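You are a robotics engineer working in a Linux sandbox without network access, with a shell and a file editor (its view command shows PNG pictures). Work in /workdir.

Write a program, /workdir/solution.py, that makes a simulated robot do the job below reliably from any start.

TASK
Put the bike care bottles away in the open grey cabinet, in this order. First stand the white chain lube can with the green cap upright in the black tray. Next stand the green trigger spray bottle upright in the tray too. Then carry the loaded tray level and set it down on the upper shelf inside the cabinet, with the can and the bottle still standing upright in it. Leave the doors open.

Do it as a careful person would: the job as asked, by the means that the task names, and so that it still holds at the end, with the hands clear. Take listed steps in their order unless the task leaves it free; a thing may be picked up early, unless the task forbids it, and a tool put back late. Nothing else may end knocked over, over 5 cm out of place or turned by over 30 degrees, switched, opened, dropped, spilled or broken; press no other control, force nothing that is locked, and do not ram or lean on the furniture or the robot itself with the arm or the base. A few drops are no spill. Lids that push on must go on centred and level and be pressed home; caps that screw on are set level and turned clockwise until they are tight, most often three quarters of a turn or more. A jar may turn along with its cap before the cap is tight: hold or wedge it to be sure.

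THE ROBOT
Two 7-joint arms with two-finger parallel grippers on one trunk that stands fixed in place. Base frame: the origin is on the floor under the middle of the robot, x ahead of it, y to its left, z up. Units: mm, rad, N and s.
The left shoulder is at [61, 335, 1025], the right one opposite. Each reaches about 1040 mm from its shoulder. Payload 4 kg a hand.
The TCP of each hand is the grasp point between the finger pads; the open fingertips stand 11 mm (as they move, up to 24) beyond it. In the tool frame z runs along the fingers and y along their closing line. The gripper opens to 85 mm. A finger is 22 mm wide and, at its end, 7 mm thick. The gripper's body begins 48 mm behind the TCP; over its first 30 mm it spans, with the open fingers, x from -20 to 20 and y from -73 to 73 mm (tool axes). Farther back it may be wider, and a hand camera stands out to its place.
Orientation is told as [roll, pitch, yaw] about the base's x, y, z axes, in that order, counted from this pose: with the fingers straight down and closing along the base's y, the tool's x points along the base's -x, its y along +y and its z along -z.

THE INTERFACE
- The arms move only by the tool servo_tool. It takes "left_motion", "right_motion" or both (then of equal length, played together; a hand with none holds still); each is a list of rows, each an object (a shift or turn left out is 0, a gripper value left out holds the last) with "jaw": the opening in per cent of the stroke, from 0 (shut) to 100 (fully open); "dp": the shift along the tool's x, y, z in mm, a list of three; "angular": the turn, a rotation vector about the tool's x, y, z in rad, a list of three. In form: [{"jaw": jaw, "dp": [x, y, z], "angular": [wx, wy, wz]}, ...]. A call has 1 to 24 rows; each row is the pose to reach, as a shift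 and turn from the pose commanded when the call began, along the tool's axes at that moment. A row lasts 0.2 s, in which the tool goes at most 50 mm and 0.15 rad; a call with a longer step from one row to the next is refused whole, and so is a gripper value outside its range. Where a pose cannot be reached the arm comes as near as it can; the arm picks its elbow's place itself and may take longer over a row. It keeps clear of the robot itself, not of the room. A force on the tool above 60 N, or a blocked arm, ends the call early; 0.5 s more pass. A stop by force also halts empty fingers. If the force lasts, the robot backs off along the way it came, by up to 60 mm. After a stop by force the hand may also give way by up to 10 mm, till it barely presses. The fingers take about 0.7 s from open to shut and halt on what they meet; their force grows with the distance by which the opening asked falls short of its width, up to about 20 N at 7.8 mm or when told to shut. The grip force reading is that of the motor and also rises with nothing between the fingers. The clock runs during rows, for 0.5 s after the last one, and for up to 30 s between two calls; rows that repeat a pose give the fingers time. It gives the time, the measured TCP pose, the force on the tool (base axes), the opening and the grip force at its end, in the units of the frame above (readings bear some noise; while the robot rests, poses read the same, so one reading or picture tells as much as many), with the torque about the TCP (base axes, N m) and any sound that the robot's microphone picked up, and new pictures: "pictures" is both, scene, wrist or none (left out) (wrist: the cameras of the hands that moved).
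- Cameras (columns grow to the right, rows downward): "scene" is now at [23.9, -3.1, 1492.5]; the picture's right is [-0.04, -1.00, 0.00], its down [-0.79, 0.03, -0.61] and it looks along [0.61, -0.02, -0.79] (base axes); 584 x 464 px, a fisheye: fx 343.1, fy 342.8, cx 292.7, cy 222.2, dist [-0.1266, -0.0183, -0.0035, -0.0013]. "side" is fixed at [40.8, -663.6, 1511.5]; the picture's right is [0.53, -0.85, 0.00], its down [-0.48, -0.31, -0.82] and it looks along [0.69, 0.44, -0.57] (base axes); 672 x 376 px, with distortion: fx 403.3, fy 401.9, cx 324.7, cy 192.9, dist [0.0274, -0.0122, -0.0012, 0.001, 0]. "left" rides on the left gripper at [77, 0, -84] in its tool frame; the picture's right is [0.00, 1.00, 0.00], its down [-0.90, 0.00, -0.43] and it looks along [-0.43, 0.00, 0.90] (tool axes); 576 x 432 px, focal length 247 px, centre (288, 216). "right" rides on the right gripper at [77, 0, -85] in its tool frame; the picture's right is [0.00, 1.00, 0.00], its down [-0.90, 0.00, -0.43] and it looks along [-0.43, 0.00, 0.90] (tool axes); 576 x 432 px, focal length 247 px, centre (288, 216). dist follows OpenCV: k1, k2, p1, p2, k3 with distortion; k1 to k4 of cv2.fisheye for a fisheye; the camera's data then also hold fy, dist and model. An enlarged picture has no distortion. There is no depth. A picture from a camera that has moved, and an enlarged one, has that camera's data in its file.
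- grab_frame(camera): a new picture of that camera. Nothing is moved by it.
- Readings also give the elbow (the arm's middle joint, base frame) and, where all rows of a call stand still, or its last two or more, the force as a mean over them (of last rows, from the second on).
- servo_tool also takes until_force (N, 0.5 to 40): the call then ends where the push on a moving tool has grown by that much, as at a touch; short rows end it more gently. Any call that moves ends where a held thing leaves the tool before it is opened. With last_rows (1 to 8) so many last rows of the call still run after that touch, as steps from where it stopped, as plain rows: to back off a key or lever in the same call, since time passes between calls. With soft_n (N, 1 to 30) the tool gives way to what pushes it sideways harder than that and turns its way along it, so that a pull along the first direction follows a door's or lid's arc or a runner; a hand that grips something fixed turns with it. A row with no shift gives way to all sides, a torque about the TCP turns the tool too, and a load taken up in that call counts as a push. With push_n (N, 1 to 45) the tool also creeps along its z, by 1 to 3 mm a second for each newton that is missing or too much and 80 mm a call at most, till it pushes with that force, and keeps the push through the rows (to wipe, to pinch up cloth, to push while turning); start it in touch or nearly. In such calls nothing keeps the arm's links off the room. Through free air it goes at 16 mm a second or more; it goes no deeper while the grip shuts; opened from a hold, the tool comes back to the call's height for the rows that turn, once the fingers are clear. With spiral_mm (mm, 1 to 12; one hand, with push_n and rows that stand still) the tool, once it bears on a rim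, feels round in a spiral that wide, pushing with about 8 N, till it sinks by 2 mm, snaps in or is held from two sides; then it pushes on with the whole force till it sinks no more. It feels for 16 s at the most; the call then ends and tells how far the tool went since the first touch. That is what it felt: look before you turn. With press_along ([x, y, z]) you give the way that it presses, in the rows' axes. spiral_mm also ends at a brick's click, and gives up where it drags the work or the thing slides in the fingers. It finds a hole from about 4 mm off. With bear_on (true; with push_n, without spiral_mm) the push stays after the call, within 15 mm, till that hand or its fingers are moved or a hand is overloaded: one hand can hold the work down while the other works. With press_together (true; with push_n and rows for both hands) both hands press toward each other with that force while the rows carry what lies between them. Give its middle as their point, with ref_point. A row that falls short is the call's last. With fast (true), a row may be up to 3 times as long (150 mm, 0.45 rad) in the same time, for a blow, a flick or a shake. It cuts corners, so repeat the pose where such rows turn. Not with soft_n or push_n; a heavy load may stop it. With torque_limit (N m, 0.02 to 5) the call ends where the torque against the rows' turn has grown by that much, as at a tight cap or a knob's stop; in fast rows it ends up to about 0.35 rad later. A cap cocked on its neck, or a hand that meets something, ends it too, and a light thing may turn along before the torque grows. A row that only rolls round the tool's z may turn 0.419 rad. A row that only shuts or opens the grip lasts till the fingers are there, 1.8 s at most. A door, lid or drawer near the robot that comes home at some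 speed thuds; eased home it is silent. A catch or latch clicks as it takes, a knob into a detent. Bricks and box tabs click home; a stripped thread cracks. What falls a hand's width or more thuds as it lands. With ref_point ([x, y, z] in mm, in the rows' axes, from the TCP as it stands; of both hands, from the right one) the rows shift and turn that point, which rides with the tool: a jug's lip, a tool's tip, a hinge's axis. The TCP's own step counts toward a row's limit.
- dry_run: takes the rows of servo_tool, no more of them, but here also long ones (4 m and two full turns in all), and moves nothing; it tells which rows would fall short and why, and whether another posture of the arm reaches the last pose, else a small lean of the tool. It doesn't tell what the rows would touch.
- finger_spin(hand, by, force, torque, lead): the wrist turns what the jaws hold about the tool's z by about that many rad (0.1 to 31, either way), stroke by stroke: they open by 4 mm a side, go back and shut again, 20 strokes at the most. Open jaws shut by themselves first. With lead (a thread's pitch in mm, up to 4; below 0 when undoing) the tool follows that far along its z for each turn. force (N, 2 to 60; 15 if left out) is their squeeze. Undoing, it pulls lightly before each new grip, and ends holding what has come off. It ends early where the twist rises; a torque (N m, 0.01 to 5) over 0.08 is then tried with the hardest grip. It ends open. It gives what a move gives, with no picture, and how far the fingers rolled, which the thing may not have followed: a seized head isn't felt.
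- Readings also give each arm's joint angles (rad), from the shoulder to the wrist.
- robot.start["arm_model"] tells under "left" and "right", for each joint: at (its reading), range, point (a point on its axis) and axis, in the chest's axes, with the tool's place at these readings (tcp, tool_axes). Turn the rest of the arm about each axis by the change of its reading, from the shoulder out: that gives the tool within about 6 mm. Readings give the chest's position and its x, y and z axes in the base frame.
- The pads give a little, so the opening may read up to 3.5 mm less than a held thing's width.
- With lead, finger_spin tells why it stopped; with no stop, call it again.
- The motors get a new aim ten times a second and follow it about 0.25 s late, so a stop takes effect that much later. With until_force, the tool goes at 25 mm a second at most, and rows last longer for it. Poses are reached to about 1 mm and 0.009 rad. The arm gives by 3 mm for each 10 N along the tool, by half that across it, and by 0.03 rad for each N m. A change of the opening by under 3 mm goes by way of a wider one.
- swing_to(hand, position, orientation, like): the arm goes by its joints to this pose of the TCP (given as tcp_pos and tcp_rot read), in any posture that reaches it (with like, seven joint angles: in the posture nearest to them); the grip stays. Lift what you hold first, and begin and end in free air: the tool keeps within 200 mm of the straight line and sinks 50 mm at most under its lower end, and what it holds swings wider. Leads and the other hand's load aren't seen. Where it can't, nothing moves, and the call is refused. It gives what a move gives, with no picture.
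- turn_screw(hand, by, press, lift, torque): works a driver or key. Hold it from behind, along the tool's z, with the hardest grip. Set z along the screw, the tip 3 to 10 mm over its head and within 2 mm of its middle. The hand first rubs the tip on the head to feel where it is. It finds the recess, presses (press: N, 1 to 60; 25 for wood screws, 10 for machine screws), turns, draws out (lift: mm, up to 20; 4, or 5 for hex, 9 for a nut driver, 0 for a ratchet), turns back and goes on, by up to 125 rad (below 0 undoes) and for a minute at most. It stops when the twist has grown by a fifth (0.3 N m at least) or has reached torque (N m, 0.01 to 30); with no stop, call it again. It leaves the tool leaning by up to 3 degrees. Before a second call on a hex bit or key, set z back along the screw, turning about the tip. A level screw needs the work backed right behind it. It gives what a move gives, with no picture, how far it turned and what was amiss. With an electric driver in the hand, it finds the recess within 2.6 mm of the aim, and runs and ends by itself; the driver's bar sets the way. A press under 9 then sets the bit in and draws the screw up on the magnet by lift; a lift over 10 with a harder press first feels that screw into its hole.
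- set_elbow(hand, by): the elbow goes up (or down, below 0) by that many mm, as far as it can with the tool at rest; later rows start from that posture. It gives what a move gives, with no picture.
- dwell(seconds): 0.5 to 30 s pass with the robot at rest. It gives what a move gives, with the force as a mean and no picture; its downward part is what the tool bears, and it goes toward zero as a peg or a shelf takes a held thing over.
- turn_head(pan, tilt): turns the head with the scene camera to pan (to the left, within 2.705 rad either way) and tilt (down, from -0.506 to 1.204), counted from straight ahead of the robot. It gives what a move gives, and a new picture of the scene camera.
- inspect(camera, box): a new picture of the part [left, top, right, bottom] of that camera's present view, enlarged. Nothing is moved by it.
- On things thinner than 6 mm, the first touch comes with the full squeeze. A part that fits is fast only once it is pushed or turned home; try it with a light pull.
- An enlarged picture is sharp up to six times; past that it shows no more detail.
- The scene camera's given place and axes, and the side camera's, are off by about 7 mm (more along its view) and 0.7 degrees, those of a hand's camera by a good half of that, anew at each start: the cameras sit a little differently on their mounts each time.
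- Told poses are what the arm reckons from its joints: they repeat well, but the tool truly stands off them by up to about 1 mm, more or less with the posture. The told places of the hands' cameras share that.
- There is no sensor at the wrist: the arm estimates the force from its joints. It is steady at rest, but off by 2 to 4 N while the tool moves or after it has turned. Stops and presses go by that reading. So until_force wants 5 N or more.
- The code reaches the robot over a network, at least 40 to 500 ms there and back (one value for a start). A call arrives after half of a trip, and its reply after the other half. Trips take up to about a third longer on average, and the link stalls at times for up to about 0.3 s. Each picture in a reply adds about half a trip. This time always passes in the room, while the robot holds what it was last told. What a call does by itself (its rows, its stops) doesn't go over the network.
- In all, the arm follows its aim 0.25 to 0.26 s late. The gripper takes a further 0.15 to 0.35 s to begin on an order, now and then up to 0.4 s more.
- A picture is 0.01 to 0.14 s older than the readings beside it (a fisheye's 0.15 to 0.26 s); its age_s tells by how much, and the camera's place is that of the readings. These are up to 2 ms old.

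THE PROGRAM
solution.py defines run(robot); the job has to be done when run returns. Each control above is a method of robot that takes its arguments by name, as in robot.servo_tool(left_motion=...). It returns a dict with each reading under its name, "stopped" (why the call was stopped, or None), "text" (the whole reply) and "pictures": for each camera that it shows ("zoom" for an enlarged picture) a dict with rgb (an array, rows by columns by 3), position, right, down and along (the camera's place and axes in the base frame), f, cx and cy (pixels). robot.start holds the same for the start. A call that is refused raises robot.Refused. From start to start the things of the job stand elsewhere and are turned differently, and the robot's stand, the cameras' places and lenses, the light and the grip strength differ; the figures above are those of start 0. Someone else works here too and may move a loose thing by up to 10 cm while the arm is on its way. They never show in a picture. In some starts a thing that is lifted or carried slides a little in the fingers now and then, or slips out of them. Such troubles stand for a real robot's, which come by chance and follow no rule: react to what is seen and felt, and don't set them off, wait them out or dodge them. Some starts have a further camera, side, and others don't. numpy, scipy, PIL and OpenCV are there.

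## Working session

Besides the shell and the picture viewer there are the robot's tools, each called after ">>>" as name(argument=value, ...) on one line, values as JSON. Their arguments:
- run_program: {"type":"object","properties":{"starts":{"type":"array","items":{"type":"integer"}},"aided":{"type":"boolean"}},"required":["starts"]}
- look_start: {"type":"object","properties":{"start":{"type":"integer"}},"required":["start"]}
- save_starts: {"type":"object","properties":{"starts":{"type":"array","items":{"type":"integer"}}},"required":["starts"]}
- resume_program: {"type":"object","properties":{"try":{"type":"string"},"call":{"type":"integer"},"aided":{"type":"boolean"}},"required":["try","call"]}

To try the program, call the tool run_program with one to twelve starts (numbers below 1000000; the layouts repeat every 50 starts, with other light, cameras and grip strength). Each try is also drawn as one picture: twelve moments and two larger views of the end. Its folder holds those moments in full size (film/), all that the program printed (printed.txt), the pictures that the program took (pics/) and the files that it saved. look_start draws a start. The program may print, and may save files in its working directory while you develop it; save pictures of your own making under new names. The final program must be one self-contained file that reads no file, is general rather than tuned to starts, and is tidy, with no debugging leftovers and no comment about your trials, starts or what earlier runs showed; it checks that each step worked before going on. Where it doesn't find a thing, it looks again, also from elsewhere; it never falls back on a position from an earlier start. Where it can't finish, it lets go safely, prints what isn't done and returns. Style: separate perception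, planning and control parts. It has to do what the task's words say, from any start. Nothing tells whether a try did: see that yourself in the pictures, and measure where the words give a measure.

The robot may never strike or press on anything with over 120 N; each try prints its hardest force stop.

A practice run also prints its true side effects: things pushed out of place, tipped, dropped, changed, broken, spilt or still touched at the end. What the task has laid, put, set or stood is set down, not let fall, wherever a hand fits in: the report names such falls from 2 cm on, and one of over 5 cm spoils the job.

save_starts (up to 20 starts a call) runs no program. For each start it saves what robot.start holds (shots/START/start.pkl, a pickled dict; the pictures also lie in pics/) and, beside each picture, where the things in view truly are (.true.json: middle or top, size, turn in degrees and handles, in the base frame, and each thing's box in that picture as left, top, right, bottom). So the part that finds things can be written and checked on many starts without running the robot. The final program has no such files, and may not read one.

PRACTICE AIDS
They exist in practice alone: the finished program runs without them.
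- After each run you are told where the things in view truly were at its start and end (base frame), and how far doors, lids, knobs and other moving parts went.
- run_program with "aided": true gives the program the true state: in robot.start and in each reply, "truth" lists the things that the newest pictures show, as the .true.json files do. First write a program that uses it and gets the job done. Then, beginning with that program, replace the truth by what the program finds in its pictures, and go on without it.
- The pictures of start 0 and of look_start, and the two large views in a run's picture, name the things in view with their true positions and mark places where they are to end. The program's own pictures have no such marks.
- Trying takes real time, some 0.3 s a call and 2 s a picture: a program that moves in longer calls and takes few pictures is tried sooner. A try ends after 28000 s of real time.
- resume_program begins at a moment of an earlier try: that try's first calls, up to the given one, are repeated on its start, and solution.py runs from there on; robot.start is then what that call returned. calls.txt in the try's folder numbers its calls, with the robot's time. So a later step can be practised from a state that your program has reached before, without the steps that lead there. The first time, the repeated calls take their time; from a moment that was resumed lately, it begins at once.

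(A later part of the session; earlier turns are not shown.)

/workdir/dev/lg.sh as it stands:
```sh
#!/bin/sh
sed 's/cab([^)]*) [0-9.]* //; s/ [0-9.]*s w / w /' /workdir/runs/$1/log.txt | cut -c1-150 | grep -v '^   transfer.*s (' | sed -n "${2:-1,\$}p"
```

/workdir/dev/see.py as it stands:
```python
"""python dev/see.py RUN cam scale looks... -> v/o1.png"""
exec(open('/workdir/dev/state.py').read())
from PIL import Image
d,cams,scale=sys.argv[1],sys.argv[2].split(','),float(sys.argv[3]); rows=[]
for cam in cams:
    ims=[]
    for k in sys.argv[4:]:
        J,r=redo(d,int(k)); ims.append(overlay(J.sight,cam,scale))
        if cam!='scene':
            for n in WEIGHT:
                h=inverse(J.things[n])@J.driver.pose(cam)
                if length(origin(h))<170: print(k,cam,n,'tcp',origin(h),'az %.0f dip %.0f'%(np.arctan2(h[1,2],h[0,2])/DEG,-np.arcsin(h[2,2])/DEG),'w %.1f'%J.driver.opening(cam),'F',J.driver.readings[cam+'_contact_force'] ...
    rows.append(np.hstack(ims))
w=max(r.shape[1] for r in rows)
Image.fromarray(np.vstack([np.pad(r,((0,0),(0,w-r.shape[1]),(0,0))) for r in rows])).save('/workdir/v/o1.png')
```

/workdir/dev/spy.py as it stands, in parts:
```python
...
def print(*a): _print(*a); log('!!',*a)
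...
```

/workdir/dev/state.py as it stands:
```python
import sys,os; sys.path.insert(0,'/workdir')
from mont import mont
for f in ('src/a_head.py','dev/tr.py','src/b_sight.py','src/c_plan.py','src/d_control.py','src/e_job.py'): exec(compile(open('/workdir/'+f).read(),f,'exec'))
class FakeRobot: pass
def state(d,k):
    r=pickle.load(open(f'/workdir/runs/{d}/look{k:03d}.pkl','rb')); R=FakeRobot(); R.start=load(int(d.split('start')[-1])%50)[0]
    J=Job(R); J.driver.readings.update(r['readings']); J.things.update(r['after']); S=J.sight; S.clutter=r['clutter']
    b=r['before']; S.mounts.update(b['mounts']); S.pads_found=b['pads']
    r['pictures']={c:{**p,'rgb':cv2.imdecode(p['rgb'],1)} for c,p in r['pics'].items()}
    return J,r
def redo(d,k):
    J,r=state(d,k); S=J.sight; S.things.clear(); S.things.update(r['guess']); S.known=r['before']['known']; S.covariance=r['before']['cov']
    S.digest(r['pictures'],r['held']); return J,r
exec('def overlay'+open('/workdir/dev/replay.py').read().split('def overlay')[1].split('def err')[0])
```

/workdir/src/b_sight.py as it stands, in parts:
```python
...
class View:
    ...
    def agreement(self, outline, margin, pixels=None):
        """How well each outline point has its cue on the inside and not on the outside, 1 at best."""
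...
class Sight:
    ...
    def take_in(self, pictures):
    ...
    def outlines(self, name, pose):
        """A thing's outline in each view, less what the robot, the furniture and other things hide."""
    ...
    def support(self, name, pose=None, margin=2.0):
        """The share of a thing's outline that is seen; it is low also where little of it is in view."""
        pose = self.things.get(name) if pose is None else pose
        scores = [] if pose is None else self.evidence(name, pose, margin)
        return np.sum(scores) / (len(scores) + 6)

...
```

>>> run_program(starts=[119,120,121,122,123,124,125,126,127,128,129,130])

```text
start 119: the program ran to its end; ended at 294 s after 227 calls; force stops 0; side effects: none; picture: runs/035_start119/film.png
truly, at the start (base frame, mm): chain lube can middle [826.0, 115.0, 981.0], turned -54.0 degrees; gear tray top [838.0, -78.0, 903.0], turned 164.0 degrees; bike cleaner bottle middle [703.0, -351.0, 1012.0], turned -104.0 degrees; gear tray middle [838.0, -78.0, 917.0], turned 164.0 degrees; top garage cabinet shelf top [777.0, -120.0, 482.0], turned -90.0 degrees; bike cleaner bottle trigger middle [710.0, -321.0, 1080.0], turned to -0.0 degrees (shut 0.0, open 20.0)
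truly, at the end (base frame, mm): chain lube can middle [734.0, -78.0, 567.0], turned -65.0 degrees; gear tray top [688.0, -68.0, 485.0], turned 79.0 degrees; bike cleaner bottle middle [660.0, -64.0, 598.0], turned 168.0 degrees; gear tray middle [688.0, -68.0, 499.0], turned 79.0 degrees; top garage cabinet shelf top [777.0, -120.0, 482.0], turned -90.0 degrees; bike cleaner bottle trigger middle [690.0, -70.0, 666.0], turned to -0.0 degrees (shut 0.0, open 20.0); lid middle [734.0, -78.0, 639.0], turned -65.0 degrees; funnel middle [836.0, 70.0, 544.0], turned -96.0 degrees; masking tape middle [826.0, -224.0, 494.0], turned -88.0 degrees; left garage cabinet door middle [369.0, 265.0, 470.0], turned to 105.0 degrees (shut 0.0, open 105.0); right garage cabinet door middle [369.0, -506.0, 470.0], turned to 105.0 degrees (shut 0.0, open 105.0)
truly, parts that move: bike cleaner bottle trigger turns from 0 (shut) to 20 (open) degrees: -0 at the start, -0 to -0 on the way, -0 at the end; left garage cabinet door turns from 0 (shut) to 105 (open) degrees: 105 at the start, 105 to 105 on the way, 105 at the end; right garage cabinet door turns from 0 (shut) to 105 (open) degrees: 105 at the start, 105 to 105 on the way, 105 at the end
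   slid tray 6 look 43
   slid tray 5 look 44
The loaded tray stands on the upper shelf.

start 120: the program ran to its end; ended at 380 s after 264 calls; force stops 0; side effects: none; picture: runs/035_start120/film.png
truly, at the start (base frame, mm): chain lube can middle [656.0, 152.0, 981.0], turned 59.0 degrees; gear tray top [796.0, -192.0, 903.0], turned 173.0 degrees; bike cleaner bottle middle [812.0, -439.0, 1012.0], turned -93.0 degrees; gear tray middle [796.0, -192.0, 917.0], turned 173.0 degrees; top garage cabinet shelf top [777.0, -120.0, 482.0], turned -90.0 degrees; lid middle [790.0, 550.0, 1220.0], turned -90.0 degrees; grease remover jug middle [790.0, 550.0, 1094.0], turned -90.0 degrees; top tool cabinet drawer middle [662.0, 750.0, 872.0], slid to 0.0 (shut 0.0, open 375.0)
truly, at the end (base frame, mm): chain lube can middle [732.0, -80.0, 567.0], turned 48.0 degrees; gear tray top [686.0, -69.0, 485.0], turned -101.0 degrees; bike cleaner bottle middle [643.0, -62.0, 598.0], turned -10.0 degrees; gear tray middle [686.0, -69.0, 499.0], turned -101.0 degrees; top garage cabinet shelf top [777.0, -120.0, 482.0], turned -90.0 degrees; bike cleaner bottle trigger middle [612.0, -57.0, 666.0], turned to -0.0 degrees (shut 0.0, open 20.0); lid middle [732.0, -80.0, 639.0], turned 48.0 degrees; left garage cabinet door middle [369.0, 265.0, 470.0], turned to 105.0 degrees (shut 0.0, open 105.0); masking tape middle [826.0, -224.0, 494.0], turned -88.0 degrees; funnel middle [836.0, 72.0, 544.0], turned -96.0 degrees; right garage cabinet door middle [369.0, -506.0, 470.0], turned to 105.0 degrees (shut 0.0, open 105.0)
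truly, parts that move: top tool cabinet drawer slides from 0 (shut) to 375 (open) mm: 0 at the start, 0 to 0 on the way, 0 at the end; bike cleaner bottle trigger turns from 0 (shut) to 20 (open) degrees: -0 at the start, -0 to -0 on the way, -0 at the end; left garage cabinet door turns from 0 (shut) to 105 (open) degrees: 105 at the start, 105 to 105 on the way, 105 at the end; right garage cabinet door turns from 0 (shut) to 105 (open) degrees: 105 at the start, 105 to 105 on the way, 105 at the end
Setback: the tray is no longer where it was.
The loaded tray stands on the upper shelf.

start 121: the program ran to its end; ended at 303 s after 230 calls; force stops 0; side effects: none; picture: runs/035_start121/film.png
truly, at the start (base frame, mm): chain lube can middle [697.0, 198.0, 981.0], turned 31.0 degrees; gear tray top [782.0, -14.0, 903.0], turned -131.0 degrees; bike cleaner bottle middle [617.0, -406.0, 1012.0], turned -46.0 degrees; gear tray middle [782.0, -14.0, 917.0], turned -131.0 degrees; top garage cabinet shelf top [777.0, -120.0, 482.0], turned -90.0 degrees; bike cleaner bottle trigger middle [596.0, -384.0, 1080.0], turned to -0.0 degrees (shut 0.0, open 20.0)
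truly, at the end (base frame, mm): chain lube can middle [721.0, -52.0, 567.0], turned 33.0 degrees; gear tray top [671.0, -55.0, 485.0], turned -89.0 degrees; bike cleaner bottle middle [629.0, -56.0, 598.0], turned 1.0 degrees; gear tray middle [671.0, -55.0, 499.0], turned -89.0 degrees; top garage cabinet shelf top [777.0, -120.0, 482.0], turned -90.0 degrees; bike cleaner bottle trigger middle [599.0, -56.0, 666.0], turned to -0.0 degrees (shut 0.0, open 20.0); lid middle [721.0, -52.0, 639.0], turned 33.0 degrees; masking tape middle [826.0, -224.0, 494.0], turned -88.0 degrees; left garage cabinet door middle [369.0, 265.0, 470.0], turned to 105.0 degrees (shut 0.0, open 105.0); funnel middle [863.0, -7.0, 544.0], turned -96.0 degrees; right garage cabinet door middle [369.0, -506.0, 470.0], turned to 105.0 degrees (shut 0.0, open 105.0)
truly, parts that move: bike cleaner bottle trigger turns from 0 (shut) to 20 (open) degrees: -0 at the start, -0 to -0 on the way, -0 at the end; top tool cabinet drawer slides from 0 (shut) to 375 (open) mm: 0 at the start, 0 to 0 on the way, 0 at the end; left garage cabinet door turns from 0 (shut) to 105 (open) degrees: 105 at the start, 105 to 105 on the way, 105 at the end; right garage cabinet door turns from 0 (shut) to 105 (open) degrees: 105 at the start, 105 to 105 on the way, 105 at the end
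The loaded tray stands on the upper shelf.

start 122: the program ran to its end; ended at 266 s after 222 calls; force stops 0; side effects: none; picture: runs/035_start122/film.png
truly, at the start (base frame, mm): chain lube can middle [652.0, 70.0, 981.0], turned 180.0 degrees; gear tray top [645.0, -112.0, 903.0], turned -78.0 degrees; bike cleaner bottle middle [844.0, -325.0, 1012.0], turned -85.0 degrees; gear tray middle [645.0, -112.0, 917.0], turned -78.0 degrees; top garage cabinet shelf top [777.0, -120.0, 482.0], turned -90.0 degrees; lid middle [652.0, 70.0, 1053.0], turned 180.0 degrees; bike cleaner bottle trigger middle [841.0, -294.0, 1080.0], turned to -0.0 degrees (shut 0.0, open 20.0)
truly, at the end (base frame, mm): chain lube can middle [740.0, -60.0, 567.0], turned 170.0 degrees; gear tray top [693.0, -53.0, 485.0], turned -99.0 degrees; bike cleaner bottle middle [666.0, -51.0, 598.0], turned 170.0 degrees; gear tray middle [693.0, -53.0, 499.0], turned -99.0 degrees; top garage cabinet shelf top [777.0, -120.0, 482.0], turned -90.0 degrees; bike cleaner bottle trigger middle [696.0, -57.0, 666.0], turned to -0.0 degrees (shut 0.0, open 20.0); lid middle [740.0, -60.0, 639.0], turned 170.0 degrees; masking tape middle [826.0, -224.0, 494.0], turned -88.0 degrees; left garage cabinet door middle [369.0, 265.0, 470.0], turned to 105.0 degrees (shut 0.0, open 105.0); funnel middle [920.0, -7.0, 544.0], turned -96.0 degrees; right garage cabinet door middle [369.0, -506.0, 470.0], turned to 105.0 degrees (shut 0.0, open 105.0)
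truly, parts that move: bike cleaner bottle trigger turns from 0 (shut) to 20 (open) degrees: -0 at the start, -0 to -0 on the way, -0 at the end; left garage cabinet door turns from 0 (shut) to 105 (open) degrees: 105 at the start, 105 to 105 on the way, 105 at the end; right garage cabinet door turns from 0 (shut) to 105 (open) degrees: 105 at the start, 105 to 105 on the way, 105 at the end
The loaded tray stands on the upper shelf.

start 123: the program ran to its end; ended at 341 s after 248 calls; force stops 0; side effects: none; picture: runs/035_start123/film.png
truly, at the start (base frame, mm): chain lube can middle [691.0, 109.0, 981.0], turned 44.0 degrees; gear tray top [659.0, -139.0, 903.0], turned 179.0 degrees; bike cleaner bottle middle [852.0, -452.0, 1012.0], turned 32.0 degrees; gear tray middle [659.0, -139.0, 917.0], turned 179.0 degrees; top garage cabinet shelf top [777.0, -170.0, 482.0], turned -90.0 degrees; grease remover jug middle [790.0, 500.0, 1094.0], turned -90.0 degrees; top tool cabinet drawer middle [661.0, 700.0, 872.0], slid to 0.0 (shut 0.0, open 375.0); lid middle [790.0, 500.0, 1220.0], turned -90.0 degrees; second tool cabinet drawer middle [661.0, 700.0, 779.0], slid to 0.0 (shut 0.0, open 375.0); microfibre cloth middle [759.0, 829.0, 963.0], its own corners [[929.0, 995.0, 963.0], [605.0, 997.0, 964.0], [597.0, 674.0, 963.0], [920.0, 672.0, 965.0]], 100% lying open
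truly, at the end (base frame, mm): chain lube can middle [732.0, -130.0, 567.0], turned 68.0 degrees; gear tray top [687.0, -135.0, 485.0], turned 99.0 degrees; bike cleaner bottle middle [643.0, -141.0, 598.0], turned 9.0 degrees; gear tray middle [687.0, -135.0, 499.0], turned 99.0 degrees; top garage cabinet shelf top [777.0, -170.0, 482.0], turned -90.0 degrees; bike cleaner bottle trigger middle [612.0, -146.0, 666.0], turned to -0.0 degrees (shut 0.0, open 20.0); lid middle [732.0, -130.0, 639.0], turned 68.0 degrees; masking tape middle [826.0, -274.0, 494.0], turned -88.0 degrees; funnel middle [836.0, 30.0, 544.0], turned -96.0 degrees; left garage cabinet door middle [369.0, 216.0, 470.0], turned to 105.0 degrees (shut 0.0, open 105.0); right garage cabinet door middle [369.0, -556.0, 470.0], turned to 105.0 degrees (shut 0.0, open 105.0)
truly, parts that move: top tool cabinet drawer slides from 0 (shut) to 375 (open) mm: 0 at the start, 0 to 0 on the way, 0 at the end; second tool cabinet drawer slides from 0 (shut) to 375 (open) mm: 0 at the start, 0 to 0 on the way, 0 at the end; bike cleaner bottle trigger turns from 0 (shut) to 20 (open) degrees: -0 at the start, -0 to -0 on the way, -0 at the end; left garage cabinet door turns from 0 (shut) to 105 (open) degrees: 105 at the start, 105 to 105 on the way, 105 at the end; right garage cabinet door turns from 0 (shut) to 105 (open) degrees: 105 at the start, 105 to 105 on the way, 105 at the end
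   slid tray -4 look 10
The loaded tray stands on the upper shelf.

start 124: the program ran to its end; ended at 302 s after 298 calls; force stops 0; side effects: none; picture: runs/035_start124/film.png
truly, at the start (base frame, mm): chain lube can middle [671.0, 27.0, 981.0], turned 1.0 degrees; gear tray top [686.0, -167.0, 903.0], turned 146.0 degrees; bike cleaner bottle middle [652.0, -390.0, 1012.0], turned 160.0 degrees; gear tray middle [686.0, -167.0, 917.0], turned 146.0 degrees; top garage cabinet shelf top [777.0, -120.0, 482.0], turned -90.0 degrees; lid middle [790.0, 550.0, 1220.0], turned -90.0 degrees; grease remover jug middle [790.0, 550.0, 1094.0], turned -90.0 degrees; bike cleaner bottle trigger middle [681.0, -401.0, 1080.0], turned to -0.0 degrees (shut 0.0, open 20.0); top tool cabinet drawer middle [662.0, 750.0, 872.0], slid to 0.0 (shut 0.0, open 375.0); lid middle [671.0, 27.0, 1053.0], turned 1.0 degrees
truly, at the end (base frame, mm): chain lube can middle [744.0, -96.0, 567.0], turned -11.0 degrees; bike cleaner bottle middle [670.0, -83.0, 598.0], turned 167.0 degrees; gear tray middle [696.0, -89.0, 499.0], turned 80.0 degrees; top garage cabinet shelf top [777.0, -120.0, 482.0], turned -90.0 degrees; bike cleaner bottle trigger middle [700.0, -90.0, 666.0], turned to -0.0 degrees (shut 0.0, open 20.0); lid middle [744.0, -96.0, 639.0], turned -11.0 degrees; funnel middle [867.0, -7.0, 544.0], turned -96.0 degrees; masking tape middle [826.0, -224.0, 494.0], turned -88.0 degrees; left garage cabinet door middle [369.0, 265.0, 470.0], turned to 105.0 degrees (shut 0.0, open 105.0); right garage cabinet door middle [369.0, -506.0, 470.0], turned to 105.0 degrees (shut 0.0, open 105.0)
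truly, parts that move: bike cleaner bottle trigger turns from 0 (shut) to 20 (open) degrees: -0 at the start, -0 to -0 on the way, -0 at the end; top tool cabinet drawer slides from 0 (shut) to 375 (open) mm: 0 at the start, 0 to 0 on the way, 0 at the end; left garage cabinet door turns from 0 (shut) to 105 (open) degrees: 105 at the start, 105 to 105 on the way, 105 at the end; right garage cabinet door turns from 0 (shut) to 105 (open) degrees: 105 at the start, 105 to 105 on the way, 105 at the end
   slid can 27 look 18
Setback: the can is slipping out of the fingers.
   slid can 20 look 28
The can slid in the fingers; gripping it again.
   slid can 23 look 32
The can slid in the fingers; gripping it again.
   slid tray 9 look 59
The loaded tray stands on the upper shelf.

start 125: the program ran to its end; ended at 234 s after 193 calls; force stops 0; side effects: none; picture: runs/035_start125/film.png
truly, at the start (base frame, mm): chain lube can middle [863.0, 140.0, 981.0], turned -147.0 degrees; gear tray top [642.0, 3.0, 903.0], turned -63.0 degrees; bike cleaner bottle middle [627.0, -219.0, 1012.0], turned -98.0 degrees; gear tray middle [642.0, 3.0, 917.0], turned -63.0 degrees; top garage cabinet shelf top [777.0, -120.0, 482.0], turned -90.0 degrees; bike cleaner bottle trigger middle [631.0, -188.0, 1080.0], turned to -0.0 degrees (shut 0.0, open 20.0)
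truly, at the end (base frame, mm): chain lube can middle [721.0, -27.0, 567.0], turned 180.0 degrees; gear tray top [673.0, -27.0, 485.0], turned -90.0 degrees; bike cleaner bottle middle [646.0, -28.0, 598.0], turned -179.0 degrees; gear tray middle [673.0, -27.0, 499.0], turned -90.0 degrees; top garage cabinet shelf top [777.0, -120.0, 482.0], turned -90.0 degrees; bike cleaner bottle trigger middle [676.0, -27.0, 666.0], turned to -0.0 degrees (shut 0.0, open 20.0); lid middle [721.0, -27.0, 639.0], turned 180.0 degrees; masking tape middle [826.0, -224.0, 494.0], turned -88.0 degrees; left garage cabinet door middle [369.0, 265.0, 470.0], turned to 105.0 degrees (shut 0.0, open 105.0); funnel middle [836.0, 85.0, 544.0], turned -96.0 degrees; right garage cabinet door middle [369.0, -506.0, 470.0], turned to 105.0 degrees (shut 0.0, open 105.0)
truly, parts that move: bike cleaner bottle trigger turns from 0 (shut) to 20 (open) degrees: -0 at the start, -0 to -0 on the way, -0 at the end; top tool cabinet drawer slides from 0 (shut) to 375 (open) mm: 0 at the start, 0 to 0 on the way, 0 at the end; second tool cabinet drawer slides from 0 (shut) to 375 (open) mm: 0 at the start, 0 to 0 on the way, 0 at the end; left garage cabinet door turns from 0 (shut) to 105 (open) degrees: 105 at the start, 105 to 105 on the way, 105 at the end; right garage cabinet door turns from 0 (shut) to 105 (open) degrees: 105 at the start, 105 to 105 on the way, 105 at the end
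   slid can 5 look 9
   slid can 6 look 10
   slid bottle 21 look 19
The bottle slid in the fingers; gripping it again.
   slid tray 7 look 37
The loaded tray stands on the upper shelf.

start 126: the program ran to its end; ended at 131 s after 85 calls; force stops 1, the hardest at 61 N; side effects: lubricant can tipped; lubricant can on the floor; lubricant can/cap on the floor; lubricant can was dropped, not set down; gear tray was dragged, not carried; picture: runs/035_start126/film.png
truly, at the start (base frame, mm): chain lube can middle [588.0, 88.0, 981.0], turned 25.0 degrees; gear tray top [854.0, -28.0, 903.0], turned 142.0 degrees; bike cleaner bottle middle [687.0, -309.0, 1012.0], turned -49.0 degrees; gear tray middle [854.0, -28.0, 917.0], turned 142.0 degrees; top garage cabinet shelf top [777.0, -120.0, 482.0], turned -90.0 degrees; bike cleaner bottle trigger middle [667.0, -286.0, 1080.0], turned to -0.0 degrees (shut 0.0, open 20.0); lid middle [588.0, 88.0, 1053.0], turned 25.0 degrees
truly, at the end (base frame, mm): chain lube can middle [249.0, -146.0, 33.0], turned -11.0 degrees; gear tray top [849.0, 30.0, 903.0], turned 142.0 degrees; bike cleaner bottle middle [687.0, -309.0, 1012.0], turned -49.0 degrees; gear tray middle [849.0, 30.0, 917.0], turned 142.0 degrees; top garage cabinet shelf top [777.0, -120.0, 482.0], turned -90.0 degrees; lid middle [790.0, 550.0, 1220.0], turned -90.0 degrees
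truly, parts that move: bike cleaner bottle trigger turns from 0 (shut) to 20 (open) degrees: -0 at the start, -0 to -0 on the way, -0 at the end; top tool cabinet drawer slides from 0 (shut) to 375 (open) mm: 0 at the start, 0 to 0 on the way, 0 at the end; left garage cabinet door turns from 0 (shut) to 105 (open) degrees: 105 at the start, 105 to 105 on the way, 105 at the end; second tool cabinet drawer slides from 0 (shut) to 375 (open) mm: 0 at the start, 0 to 0 on the way, 0 at the end
Setback: the tray is no longer where it was.
Setback: the can is no longer where it was.
Setback: a swing went astray (stopped (left hand): the force on the tool passed its limit at 61 N (the readings are from after the stop); the commanded pose is now the measured one).
Stopping: the can cannot be found standing on the cabinet.
Not done: the can is not seen standing in the tray; the bottle is not seen standing in the tray; the tray is not seen on the shelf.

start 127: the program ran to its end; ended at 246 s after 222 calls; force stops 0; side effects: none; picture: runs/035_start127/film.png
truly, at the start (base frame, mm): chain lube can middle [641.0, 150.0, 981.0], turned -139.0 degrees; gear tray top [801.0, 80.0, 903.0], turned 1.0 degrees; bike cleaner bottle middle [599.0, -297.0, 1012.0], turned -154.0 degrees; gear tray middle [801.0, 80.0, 917.0], turned 1.0 degrees; top garage cabinet shelf top [777.0, -120.0, 482.0], turned -90.0 degrees; bike cleaner bottle trigger middle [627.0, -284.0, 1080.0], turned to -0.0 degrees (shut 0.0, open 20.0); lid middle [641.0, 150.0, 1053.0], turned -139.0 degrees
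truly, at the end (base frame, mm): chain lube can middle [722.0, -109.0, 567.0], turned -156.0 degrees; gear tray top [675.0, -111.0, 485.0], turned -92.0 degrees; bike cleaner bottle middle [647.0, -109.0, 598.0], turned 178.0 degrees; gear tray middle [675.0, -111.0, 499.0], turned -92.0 degrees; top garage cabinet shelf top [777.0, -120.0, 482.0], turned -90.0 degrees; bike cleaner bottle trigger middle [677.0, -110.0, 666.0], turned to -0.0 degrees (shut 0.0, open 20.0); lid middle [722.0, -109.0, 639.0], turned -156.0 degrees; funnel middle [836.0, 93.0, 544.0], turned -96.0 degrees; masking tape middle [826.0, -224.0, 494.0], turned -88.0 degrees; left garage cabinet door middle [369.0, 265.0, 470.0], turned to 105.0 degrees (shut 0.0, open 105.0); right garage cabinet door middle [369.0, -506.0, 470.0], turned to 105.0 degrees (shut 0.0, open 105.0)
truly, parts that move: bike cleaner bottle trigger turns from 0 (shut) to 20 (open) degrees: -0 at the start, -0 to -0 on the way, -0 at the end; right garage cabinet door turns from 0 (shut) to 105 (open) degrees: 105 at the start, 105 to 105 on the way, 105 at the end; left garage cabinet door turns from 0 (shut) to 105 (open) degrees: 105 at the start, 105 to 105 on the way, 105 at the end
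   slid tray 5 look 42
The loaded tray stands on the upper shelf.

start 128: the program ran to its end; ended at 241 s after 180 calls; force stops 0; side effects: none; picture: runs/035_start128/film.png
truly, at the start (base frame, mm): chain lube can middle [812.0, 90.0, 981.0], turned 54.0 degrees; gear tray top [823.0, -126.0, 903.0], turned -98.0 degrees; bike cleaner bottle middle [707.0, -386.0, 1012.0], turned 64.0 degrees; gear tray middle [823.0, -126.0, 917.0], turned -98.0 degrees; top garage cabinet shelf top [777.0, -120.0, 482.0], turned -90.0 degrees; bike cleaner bottle trigger middle [694.0, -413.0, 1080.0], turned to -0.0 degrees (shut 0.0, open 20.0)
truly, at the end (base frame, mm): chain lube can middle [693.0, -72.0, 981.0], turned 55.0 degrees; gear tray top [552.0, -154.0, 903.0], turned -104.0 degrees; bike cleaner bottle middle [707.0, -386.0, 1012.0], turned 64.0 degrees; gear tray middle [552.0, -154.0, 917.0], turned -104.0 degrees; top garage cabinet shelf top [777.0, -120.0, 482.0], turned -90.0 degrees; bike cleaner bottle trigger middle [694.0, -413.0, 1080.0], turned to -0.0 degrees (shut 0.0, open 20.0); grease remover jug middle [790.0, 550.0, 1094.0], turned -90.0 degrees; lid middle [790.0, 550.0, 1220.0], turned -90.0 degrees
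truly, parts that move: bike cleaner bottle trigger turns from 0 (shut) to 20 (open) degrees: -0 at the start, -0 to -0 on the way, -0 at the end
Setback: the tray is no longer where it was.
   slid can 48 look 26
Setback: the can is slipping out of the fingers.
   slid can 51 look 36
Stopping: there is no place at which the tray can be loaded.
Not done: the can is not seen standing in the tray; the bottle is not seen standing in the tray; the tray is not seen on the shelf.

start 129: the program ran to its end; ended at 320 s after 228 calls; force stops 0; side effects: none; picture: runs/035_start129/film.png
truly, at the start (base frame, mm): chain lube can middle [789.0, 135.0, 981.0], turned 169.0 degrees; gear tray top [646.0, -71.0, 903.0], turned 75.0 degrees; bike cleaner bottle middle [736.0, -337.0, 1012.0], turned 84.0 degrees; gear tray middle [646.0, -71.0, 917.0], turned 75.0 degrees; top garage cabinet shelf top [777.0, -120.0, 482.0], turned -90.0 degrees
truly, at the end (base frame, mm): chain lube can middle [722.0, -12.0, 567.0], turned 170.0 degrees; gear tray top [673.0, -13.0, 485.0], turned 91.0 degrees; bike cleaner bottle middle [630.0, -15.0, 598.0], turned 2.0 degrees; gear tray middle [673.0, -13.0, 499.0], turned 91.0 degrees; top garage cabinet shelf top [777.0, -120.0, 482.0], turned -90.0 degrees; bike cleaner bottle trigger middle [599.0, -16.0, 666.0], turned to -0.0 degrees (shut 0.0, open 20.0); lid middle [722.0, -12.0, 639.0], turned 170.0 degrees; left garage cabinet door middle [369.0, 265.0, 470.0], turned to 105.0 degrees (shut 0.0, open 105.0); masking tape middle [826.0, -224.0, 494.0], turned -88.0 degrees; funnel middle [836.0, -62.0, 544.0], turned -96.0 degrees; right garage cabinet door middle [369.0, -506.0, 470.0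], turned to 105.0 degrees (shut 0.0, open 105.0)
truly, parts that move: bike cleaner bottle trigger turns from 0 (shut) to 20 (open) degrees: -0 at the start, -0 to -0 on the way, -0 at the end; left garage cabinet door turns from 0 (shut) to 105 (open) degrees: 105 at the start, 105 to 105 on the way, 105 at the end; right garage cabinet door turns from 0 (shut) to 105 (open) degrees: 105 at the start, 105 to 105 on the way, 105 at the end
The loaded tray stands on the upper shelf.

start 130: the program ran to its end; ended at 295 s after 230 calls; force stops 0; side effects: none; picture: runs/035_start130/film.png
truly, at the start (base frame, mm): chain lube can middle [752.0, 201.0, 981.0], turned -122.0 degrees; gear tray top [746.0, -70.0, 903.0], turned 176.0 degrees; bike cleaner bottle middle [705.0, -288.0, 1012.0], turned -35.0 degrees; gear tray middle [746.0, -70.0, 917.0], turned 176.0 degrees; top garage cabinet shelf top [777.0, -120.0, 482.0], turned -90.0 degrees; bike cleaner bottle trigger middle [680.0, -271.0, 1080.0], turned to -0.0 degrees (shut 0.0, open 20.0)
truly, at the end (base frame, mm): chain lube can middle [731.0, -112.0, 567.0], turned -133.0 degrees; gear tray top [685.0, -102.0, 485.0], turned 80.0 degrees; bike cleaner bottle middle [640.0, -94.0, 598.0], turned -9.0 degrees; gear tray middle [685.0, -102.0, 499.0], turned 80.0 degrees; top garage cabinet shelf top [777.0, -120.0, 482.0], turned -90.0 degrees; bike cleaner bottle trigger middle [609.0, -89.0, 666.0], turned to -0.0 degrees (shut 0.0, open 20.0); lid middle [731.0, -112.0, 639.0], turned -133.0 degrees; funnel middle [925.0, -7.0, 544.0], turned -96.0 degrees; masking tape middle [826.0, -224.0, 494.0], turned -88.0 degrees; right garage cabinet door middle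 [369.0, -506.0, 470.0], turned to 105.0 degrees (shut 0.0, open 105.0); left garage cabinet door middle [369.0, 265.0, 470.0], turned to 105.0 degrees (shut 0.0, open 105.0)
truly, parts that move: bike cleaner bottle trigger turns from 0 (shut) to 20 (open) degrees: -0 at the start, -0 to -0 on the way, -0 at the end; left garage cabinet door turns from 0 (shut) to 105 (open) degrees: 105 at the start, 105 to 105 on the way, 105 at the end; right garage cabinet door turns from 0 (shut) to 105 (open) degrees: 105 at the start, 105 to 105 on the way, 105 at the end
Setback: a swing went astray (None).
   slid tray 5 look 43
   slid tray 5 look 44
The loaded tray stands on the upper shelf.
```

```bash
cd /workdir; dev/lg.sh 035_start126; tail -32 runs/035_start126/calls.txt | cut -c1-220
```

```text
  1 t4 w 85 85 tra(317 91 900 53 t0) 0.76 bot(157 -197 900 129 t0) 0.69 can(52 207 900 0 t0) 0.90
> survey
  2 t25 w 85 85 tra(317 92 900 52 t0) 0.90 bot(155 -196 900 130 t0) 0.87 can(51 207 900 0 t0) 0.92
   carry 1.7s ('0.86', '(146 20 482 -10 t0)')
   loading_place 3.6s (105 20 900 0 t0)
> move tray
  3 t40 w 85 34 tra(317 92 900 52 t0) 0.81 bot(155 -196 900 130 t0) 0.86 can(51 207 900 0 t0) 0.93
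  4 t42 w 85 34 tra(317 92 900 52 t0) 0.82 bot(156 -196 900 131 t0) 0.88 can(50 207 900 0 t0) 0.93
  5 t44 w 85 34 tra(311 148 900 51 t0) 0.56 bot(156 -198 900 131 t0) 0.76 can(51 207 900 0 t0) 0.93
!! Setback: the tray is no longer where it was.
  6 t44 w 85 34 tra(312 150 900 52 t0) 0.79 bot(156 -198 900 131 t0) 0.76 can(51 207 900 0 t0) 0.93
> survey
  7 t61 w 85 85 tra(312 150 900 53 t0) 0.87 bot(155 -195 900 130 t0) 0.84 can(50 207 900 0 t0) 0.84
   carry 3.2s ('0.84', '(133 125 482 -0 t0)')
   loading_place 5.3s (105 20 900 -0 t0)
> move tray
  8 t76 w 34 85 tra(311 149 900 53 t0) 0.80 bot(155 -195 900 131 t0) 0.81 can(51 207 900 0 t0) 0.67
  9 t78 w 34 85 tra(311 149 900 53 t0) 0.79 bot(155 -195 900 130 t0) 0.80 can(51 207 900 0 t0) 0.72
 10 t80 w 34 85 tra(311 150 900 53 t0) 0.82 bot(155 -196 900 130 t0) 0.81 can(269 210 904 0 t0) 0.41
!! Setback: the can is no longer where it was.
 11 t80 w 34 85 tra(311 150 900 52 t0) 0.80 bot(155 -195 901 130 t0) 0.80 can(269 211 904 0 t0) 0.41
> survey
   swing off 0.79 left from [-0.25, 0.59, -0.51, 1.4, -0.39, 1.26, 0.61] like [-0.91, 0.79, -1.1, 1.66, -0.16, 0.96, 0.69] got [-0.4, 0.6, -0.66, 1.46
   stopped swing_to stopped (left hand): the force on the tool passed its limit at 61 N (the readings are from after the stop); the commanded pose is 
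   sound ['heard: thud']
!! Setback: a swing went astray (stopped (left hand): the force on the tool passed its limit at 61 N (the readings are from after the stop); the comma
 12 t94 w 85 85 tra(312 150 900 53 t0) 0.82 bot(155 -195 901 130 t0) 0.81 can(270 211 904 -0 t0) -0.01
> survey
 13 t100 w 85 85 tra(311 149 900 53 t0) 0.87 bot(155 -195 901 130 t0) 0.83 can(270 212 904 -0 t0) 0.00
 14 t114 w 85 85 tra(311 149 900 52 t0) 0.77 bot(155 -196 901 130 t0) 0.79 can(270 212 904 -0 t0) -0.01
 15 t130 w 85 85 tra(311 150 900 52 t0) 0.90 bot(154 -196 901 130 t0) 0.88 can(270 212 904 -0 t0) -0.00
!! Stopping: the can cannot be found standing on the cabinet.
!! Not done: the can is not seen standing in the tray; the bottle is not seen standing in the tray; the tray is not seen on the shelf.
54 84.3 s servo_tool
55 86.0 s servo_tool
56 87.9 s swing_to
57 90.5 s swing_to
58 93.0 s swing_to
59 94.4 s swing_to
60 94.6 s inspect
61 94.8 s grab_frame
62 95.0 s grab_frame
63 97.8 s swing_to
64 100.4 s swing_to
65 100.5 s inspect
66 100.7 s grab_frame
67 100.9 s grab_frame
68 105.1 s swing_to
69 106.9 s swing_to
70 108.7 s swing_to
71 111.6 s swing_to
72 114.5 s swing_to
73 114.7 s inspect
74 114.9 s grab_frame
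75 115.1 s grab_frame
76 118.5 s swing_to
77 120.2 s swing_to
78 121.8 s swing_to
79 123.5 s swing_to
80 126.4 s swing_to
81 128.6 s swing_to
82 130.5 s swing_to
83 130.6 s inspect
84 130.8 s grab_frame
85 130.9 s grab_frame
```

View /workdir/runs/035_start126/film.png

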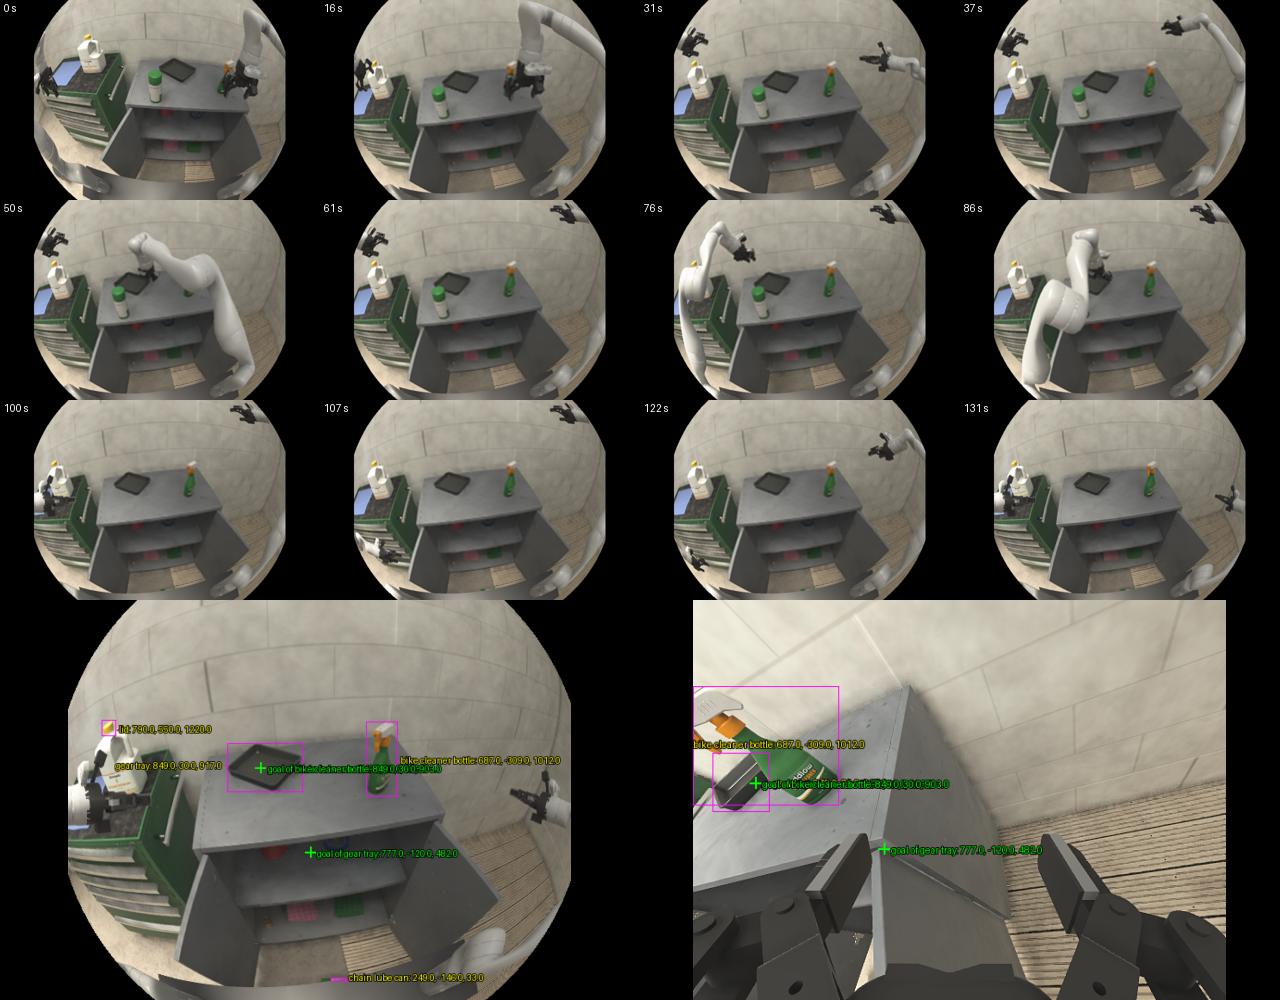

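```bash
cd /workdir; OMP_NUM_THREADS=1 python dev/see.py 035_start126 scene,left,right 0.7 9 10; cat > /tmp/t.py <<'E'
exec(open('/workdir/dev/state.py').read())
J,r=state('035_start126',10); S=J.sight; S.take_in(r['pictures']); true=r['guess']['can']; false=S.things['can']
for p in (true,false):
    print([(v.camera,len(o.cues),round(v.agreement(o,3.0).sum(),1)) for v,o in S.outlines('can',p)],S.support('can',p),S.support('can',p,3.0))
E
OMP_NUM_THREADS=1 python /tmp/t.py
```

```text
10 left can tcp [ -47.68 -119.17   96.3 ] az -22 dip 64 w 33.6 F [-2.8, 2.8, 3.0] 0.1
10 left tray tcp [-101.6    35.66  100.28] az -74 dip 64 w 33.6 F [-2.8, 2.8, 3.0] 0.1
[('scene', 0, np.float64(0.0)), ('left', 0, np.float64(0.0)), ('right', 17, np.float64(-0.1))] -0.003533847879403449 -0.003533847879403449
[('scene', 0, np.float64(0.0)), ('left', 9, np.float64(8.0)), ('right', 0, np.float64(0.0))] 0.39980825086434685 0.5314896330237389
```

View /workdir/v/o1.png

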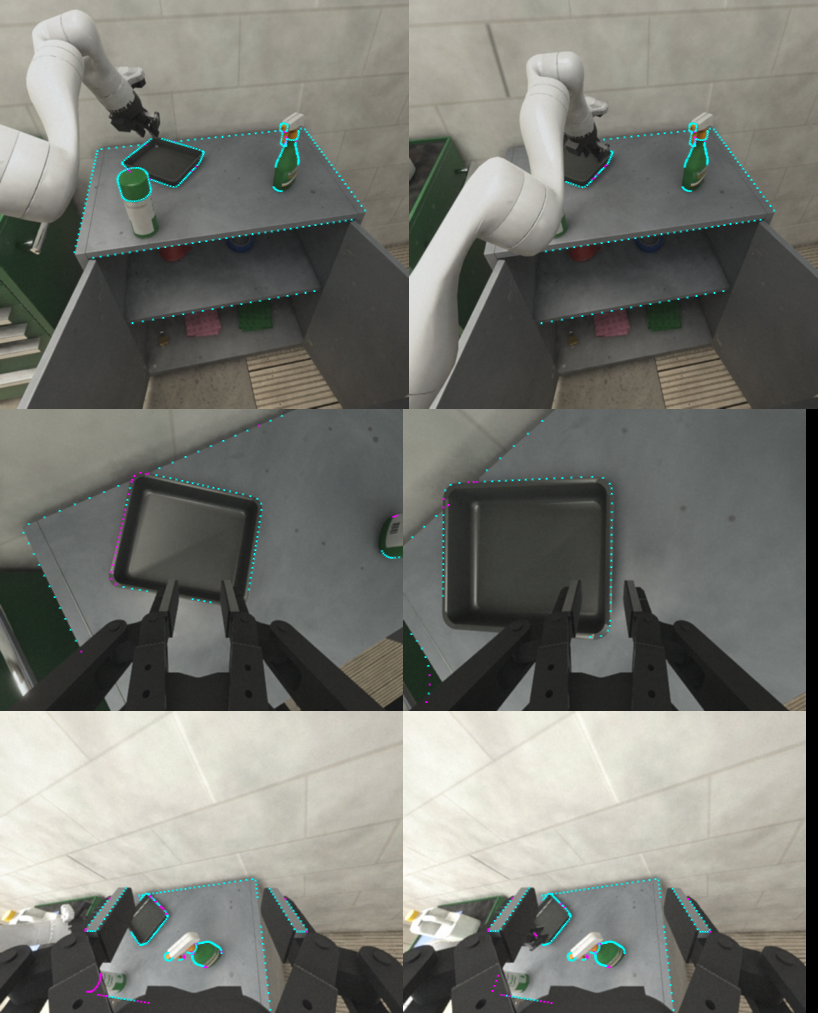

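```bash
cd /workdir; dev/lg.sh 035_start128 | cut -c1-150
```

```text
  1 t3 w 85 85 tra(286 -8 900 -9 t0) 0.77 can(276 209 900 0 t0) 0.92
> survey
  2 t29 w 85 85 tra(285 -7 900 -8 t0) 0.93 can(275 208 900 -0 t0) 0.94 bot(173 -259 900 -115 t0) 0.87
   carry 5.3s ('0.67', '(154 155 482 10 t0)')
   loading_place 7.1s (105 40 900 -0 t0)
> move tray
  3 t45 w 85 34 tra(285 -7 900 -8 t0) 0.87 can(275 208 900 -0 t0) 0.90 bot(173 -259 900 -115 t0) 0.81
  4 t49 w 85 34 tra(285 -6 900 -8 t0) 0.86 can(275 209 900 -0 t0) 0.90 bot(173 -259 900 -115 t0) 0.84
  5 t52 w 85 34 tra(286 -6 900 -8 t0) 0.86 can(275 208 900 -0 t0) 0.95 bot(174 -259 900 -116 t0) 0.69
> take tray
  6 t56 w 85 34 tra(286 -6 900 -8 t0) 0.84 can(275 209 900 -0 t0) 0.95 bot(174 -259 900 -117 t0) 0.66
  7 t59 w 85 34 tra(331 -10 900 -8 t0) 0.75 can(275 209 900 -0 t0) 0.95 bot(173 -259 900 -117 t0) 0.49
!! Setback: the tray is no longer where it was.
  8 t59 w 85 34 tra(331 -9 900 -8 t0) 0.74 can(275 209 900 -0 t0) 0.95 bot(172 -259 900 -118 t0) 0.51
> survey
  9 t81 w 85 85 tra(332 -5 900 -9 t0) 0.86 can(275 209 900 -0 t0) 0.95 bot(173 -258 900 -115 t0) 0.78
   carry 3.0s ('0.69', '(133 5 482 -0 t0)')
   loading_place 4.0s (105 40 900 -0 t0)
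> move tray
 10 t96 w 85 34 tra(330 -4 900 -9 t0) 0.83 can(275 209 900 -0 t0) 0.96 bot(173 -258 900 -115 t0) 0.87
 11 t99 w 85 34 tra(332 -4 900 -9 t0) 0.83 can(275 209 900 -0 t0) 0.95 bot(174 -259 900 -115 t0) 0.87
 12 t103 w 85 34 tra(332 -4 900 -9 t0) 0.77 can(275 209 900 -0 t0) 0.95 bot(173 -259 900 -115 t0) 0.85
> take tray
 13 t106 w 85 34 tra(332 -5 900 -9 t0) 0.76 can(275 208 900 -0 t0) 0.95 bot(173 -259 900 -115 t0) 0.87
 14 t109 w 85 34 tra(332 -5 900 -9 t0) 0.74 can(275 208 900 -0 t0) 0.95 bot(173 -259 900 -114 t0) 0.89
 15 t114 w 85 4 tra*(332 1 914 -9 t1) 0.73 can(275 208 900 -0 t0) 0.95 bot(173 -259 900 -114 t0) 0.87
 16 t118 w 85 4 tra*(219 20 915 -4 t0) 0.80 can(275 208 900 -0 t0) 0.95 bot(173 -259 900 -114 t0) 0.74
 17 t123 w 85 4 tra*(105 41 913 -0 t1) 0.85 can(275 209 900 -0 t0) 0.82 bot(173 -258 900 -115 t0) 0.70
 18 t127 w 85 4 tra*(106 41 899 -0 t1) 0.87 can(275 209 900 -0 t0) 0.84 bot(173 -258 900 -115 t0) 0.70
> release
> survey
 19 t143 w 85 85 tra(105 41 900 -0 t0) 0.90 can(275 209 900 -0 t0) 0.94 bot(172 -258 900 -115 t0) 0.78
> move can
 20 t151 w 85 85 tra(106 40 900 0 t0) 0.85 can(275 209 900 -0 t0) 0.93 bot(172 -258 901 -115 t0) 0.80
 21 t156 w 85 85 tra(106 40 900 0 t0) 0.85 can(275 209 900 -0 t0) 0.94 bot(172 -258 901 -115 t0) 0.79
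 22 t159 w 85 85 tra(106 40 900 -0 t0) 0.90 can(275 209 900 -0 t0) 0.94 bot(172 -258 901 -115 t0) 0.80
> take can
 23 t163 w 85 85 tra(106 40 900 0 t0) 0.85 can(276 209 900 -0 t0) 0.95 bot(172 -258 901 -115 t0) 0.80
 24 t166 w 85 85 tra(105 40 900 -0 t0) 0.86 can(275 209 900 -0 t0) 0.95 bot(172 -258 901 -115 t0) 0.80
 25 t171 w 65 85 tra(105 40 900 1 t0) 0.83 can*(275 209 920 -0 t0) 0.95 bot(172 -258 901 -115 t0) 0.81
 26 t175 w 65 85 tra(105 39 900 0 t0) 0.85 can*(243 165 899 -0 t0) 0.81 bot(172 -258 901 -115 t0) 0.80
!!    slid can 48 look 26
!! Setback: the can is slipping out of the fingers.
> let_go
 27 t175 w 65 85 tra(105 39 900 0 t0) 0.85 can*(244 165 899 -0 t0) 0.81 bot(172 -258 901 -115 t0) 0.79
 28 t179 w 85 85 tra(105 39 900 0 t0) 0.85 can(243 165 900 -0 t0) 0.85 bot(172 -258 901 -115 t0) 0.79
> survey
 29 t190 w 85 85 tra(104 40 900 0 t0) 0.92 can(243 164 900 -0 t0) 0.93 bot(172 -258 901 -115 t0) 0.80
> move can
 30 t196 w 85 85 tra(104 40 900 -0 t0) 0.85 can(242 165 900 -0 t0) 0.95 bot(172 -258 901 -116 t0) 0.85
 31 t199 w 85 85 tra(104 40 900 0 t0) 0.88 can(243 165 900 -0 t0) 0.95 bot(172 -258 901 -116 t0) 0.83
 32 t202 w 85 85 tra(104 40 900 1 t0) 0.90 can(243 165 900 -0 t0) 0.94 bot(172 -258 901 -115 t0) 0.83
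> take can
 33 t206 w 85 85 tra(104 41 900 0 t0) 0.93 can(243 165 900 -0 t0) 0.94 bot(172 -258 901 -116 t0) 0.83
 34 t209 w 85 85 tra(104 41 900 0 t0) 0.93 can(243 165 900 -0 t0) 0.93 bot(173 -258 901 -116 t0) 0.82
 35 t214 w 85 65 tra(104 40 900 0 t0) 0.93 can*(241 165 920 -0 t0) 0.92 bot(172 -258 901 -115 t0) 0.85
 36 t220 w 85 66 tra(16 -33 901 -14 t0) 0.78 can*(153 44 901 -0 t2) 0.87 bot(173 -258 901 -115 t0) 0.73
!!    slid can 51 look 36
 37 t226 w 85 66 tra(14 -34 901 -13 t0) 0.78 can*(153 42 900 -0 t2) 0.86 bot(173 -258 901 -116 t0) 0.73
> release
> survey
 38 t240 w 85 85 tra(15 -34 901 -14 t0) 0.84 can(156 47 900 -0 t0) 0.90 bot(172 -258 901 -116 t0) 0.87
   transfer 0.5s None
   transfer 0.7s None
   transfer 0.5s None
   transfer 0.5s None
   transfer 0.4s None
   transfer 0.4s None
   transfer 0.5s None
   transfer 0.5s None
   transfer 0.4s None
   transfer 0.5s None
   loading_place 5.0s False
!! Stopping: there is no place at which the tray can be loaded.
!! Not done: the can is not seen standing in the tray; the bottle is not seen standing in the tray; the tray is not seen on the shelf.
```

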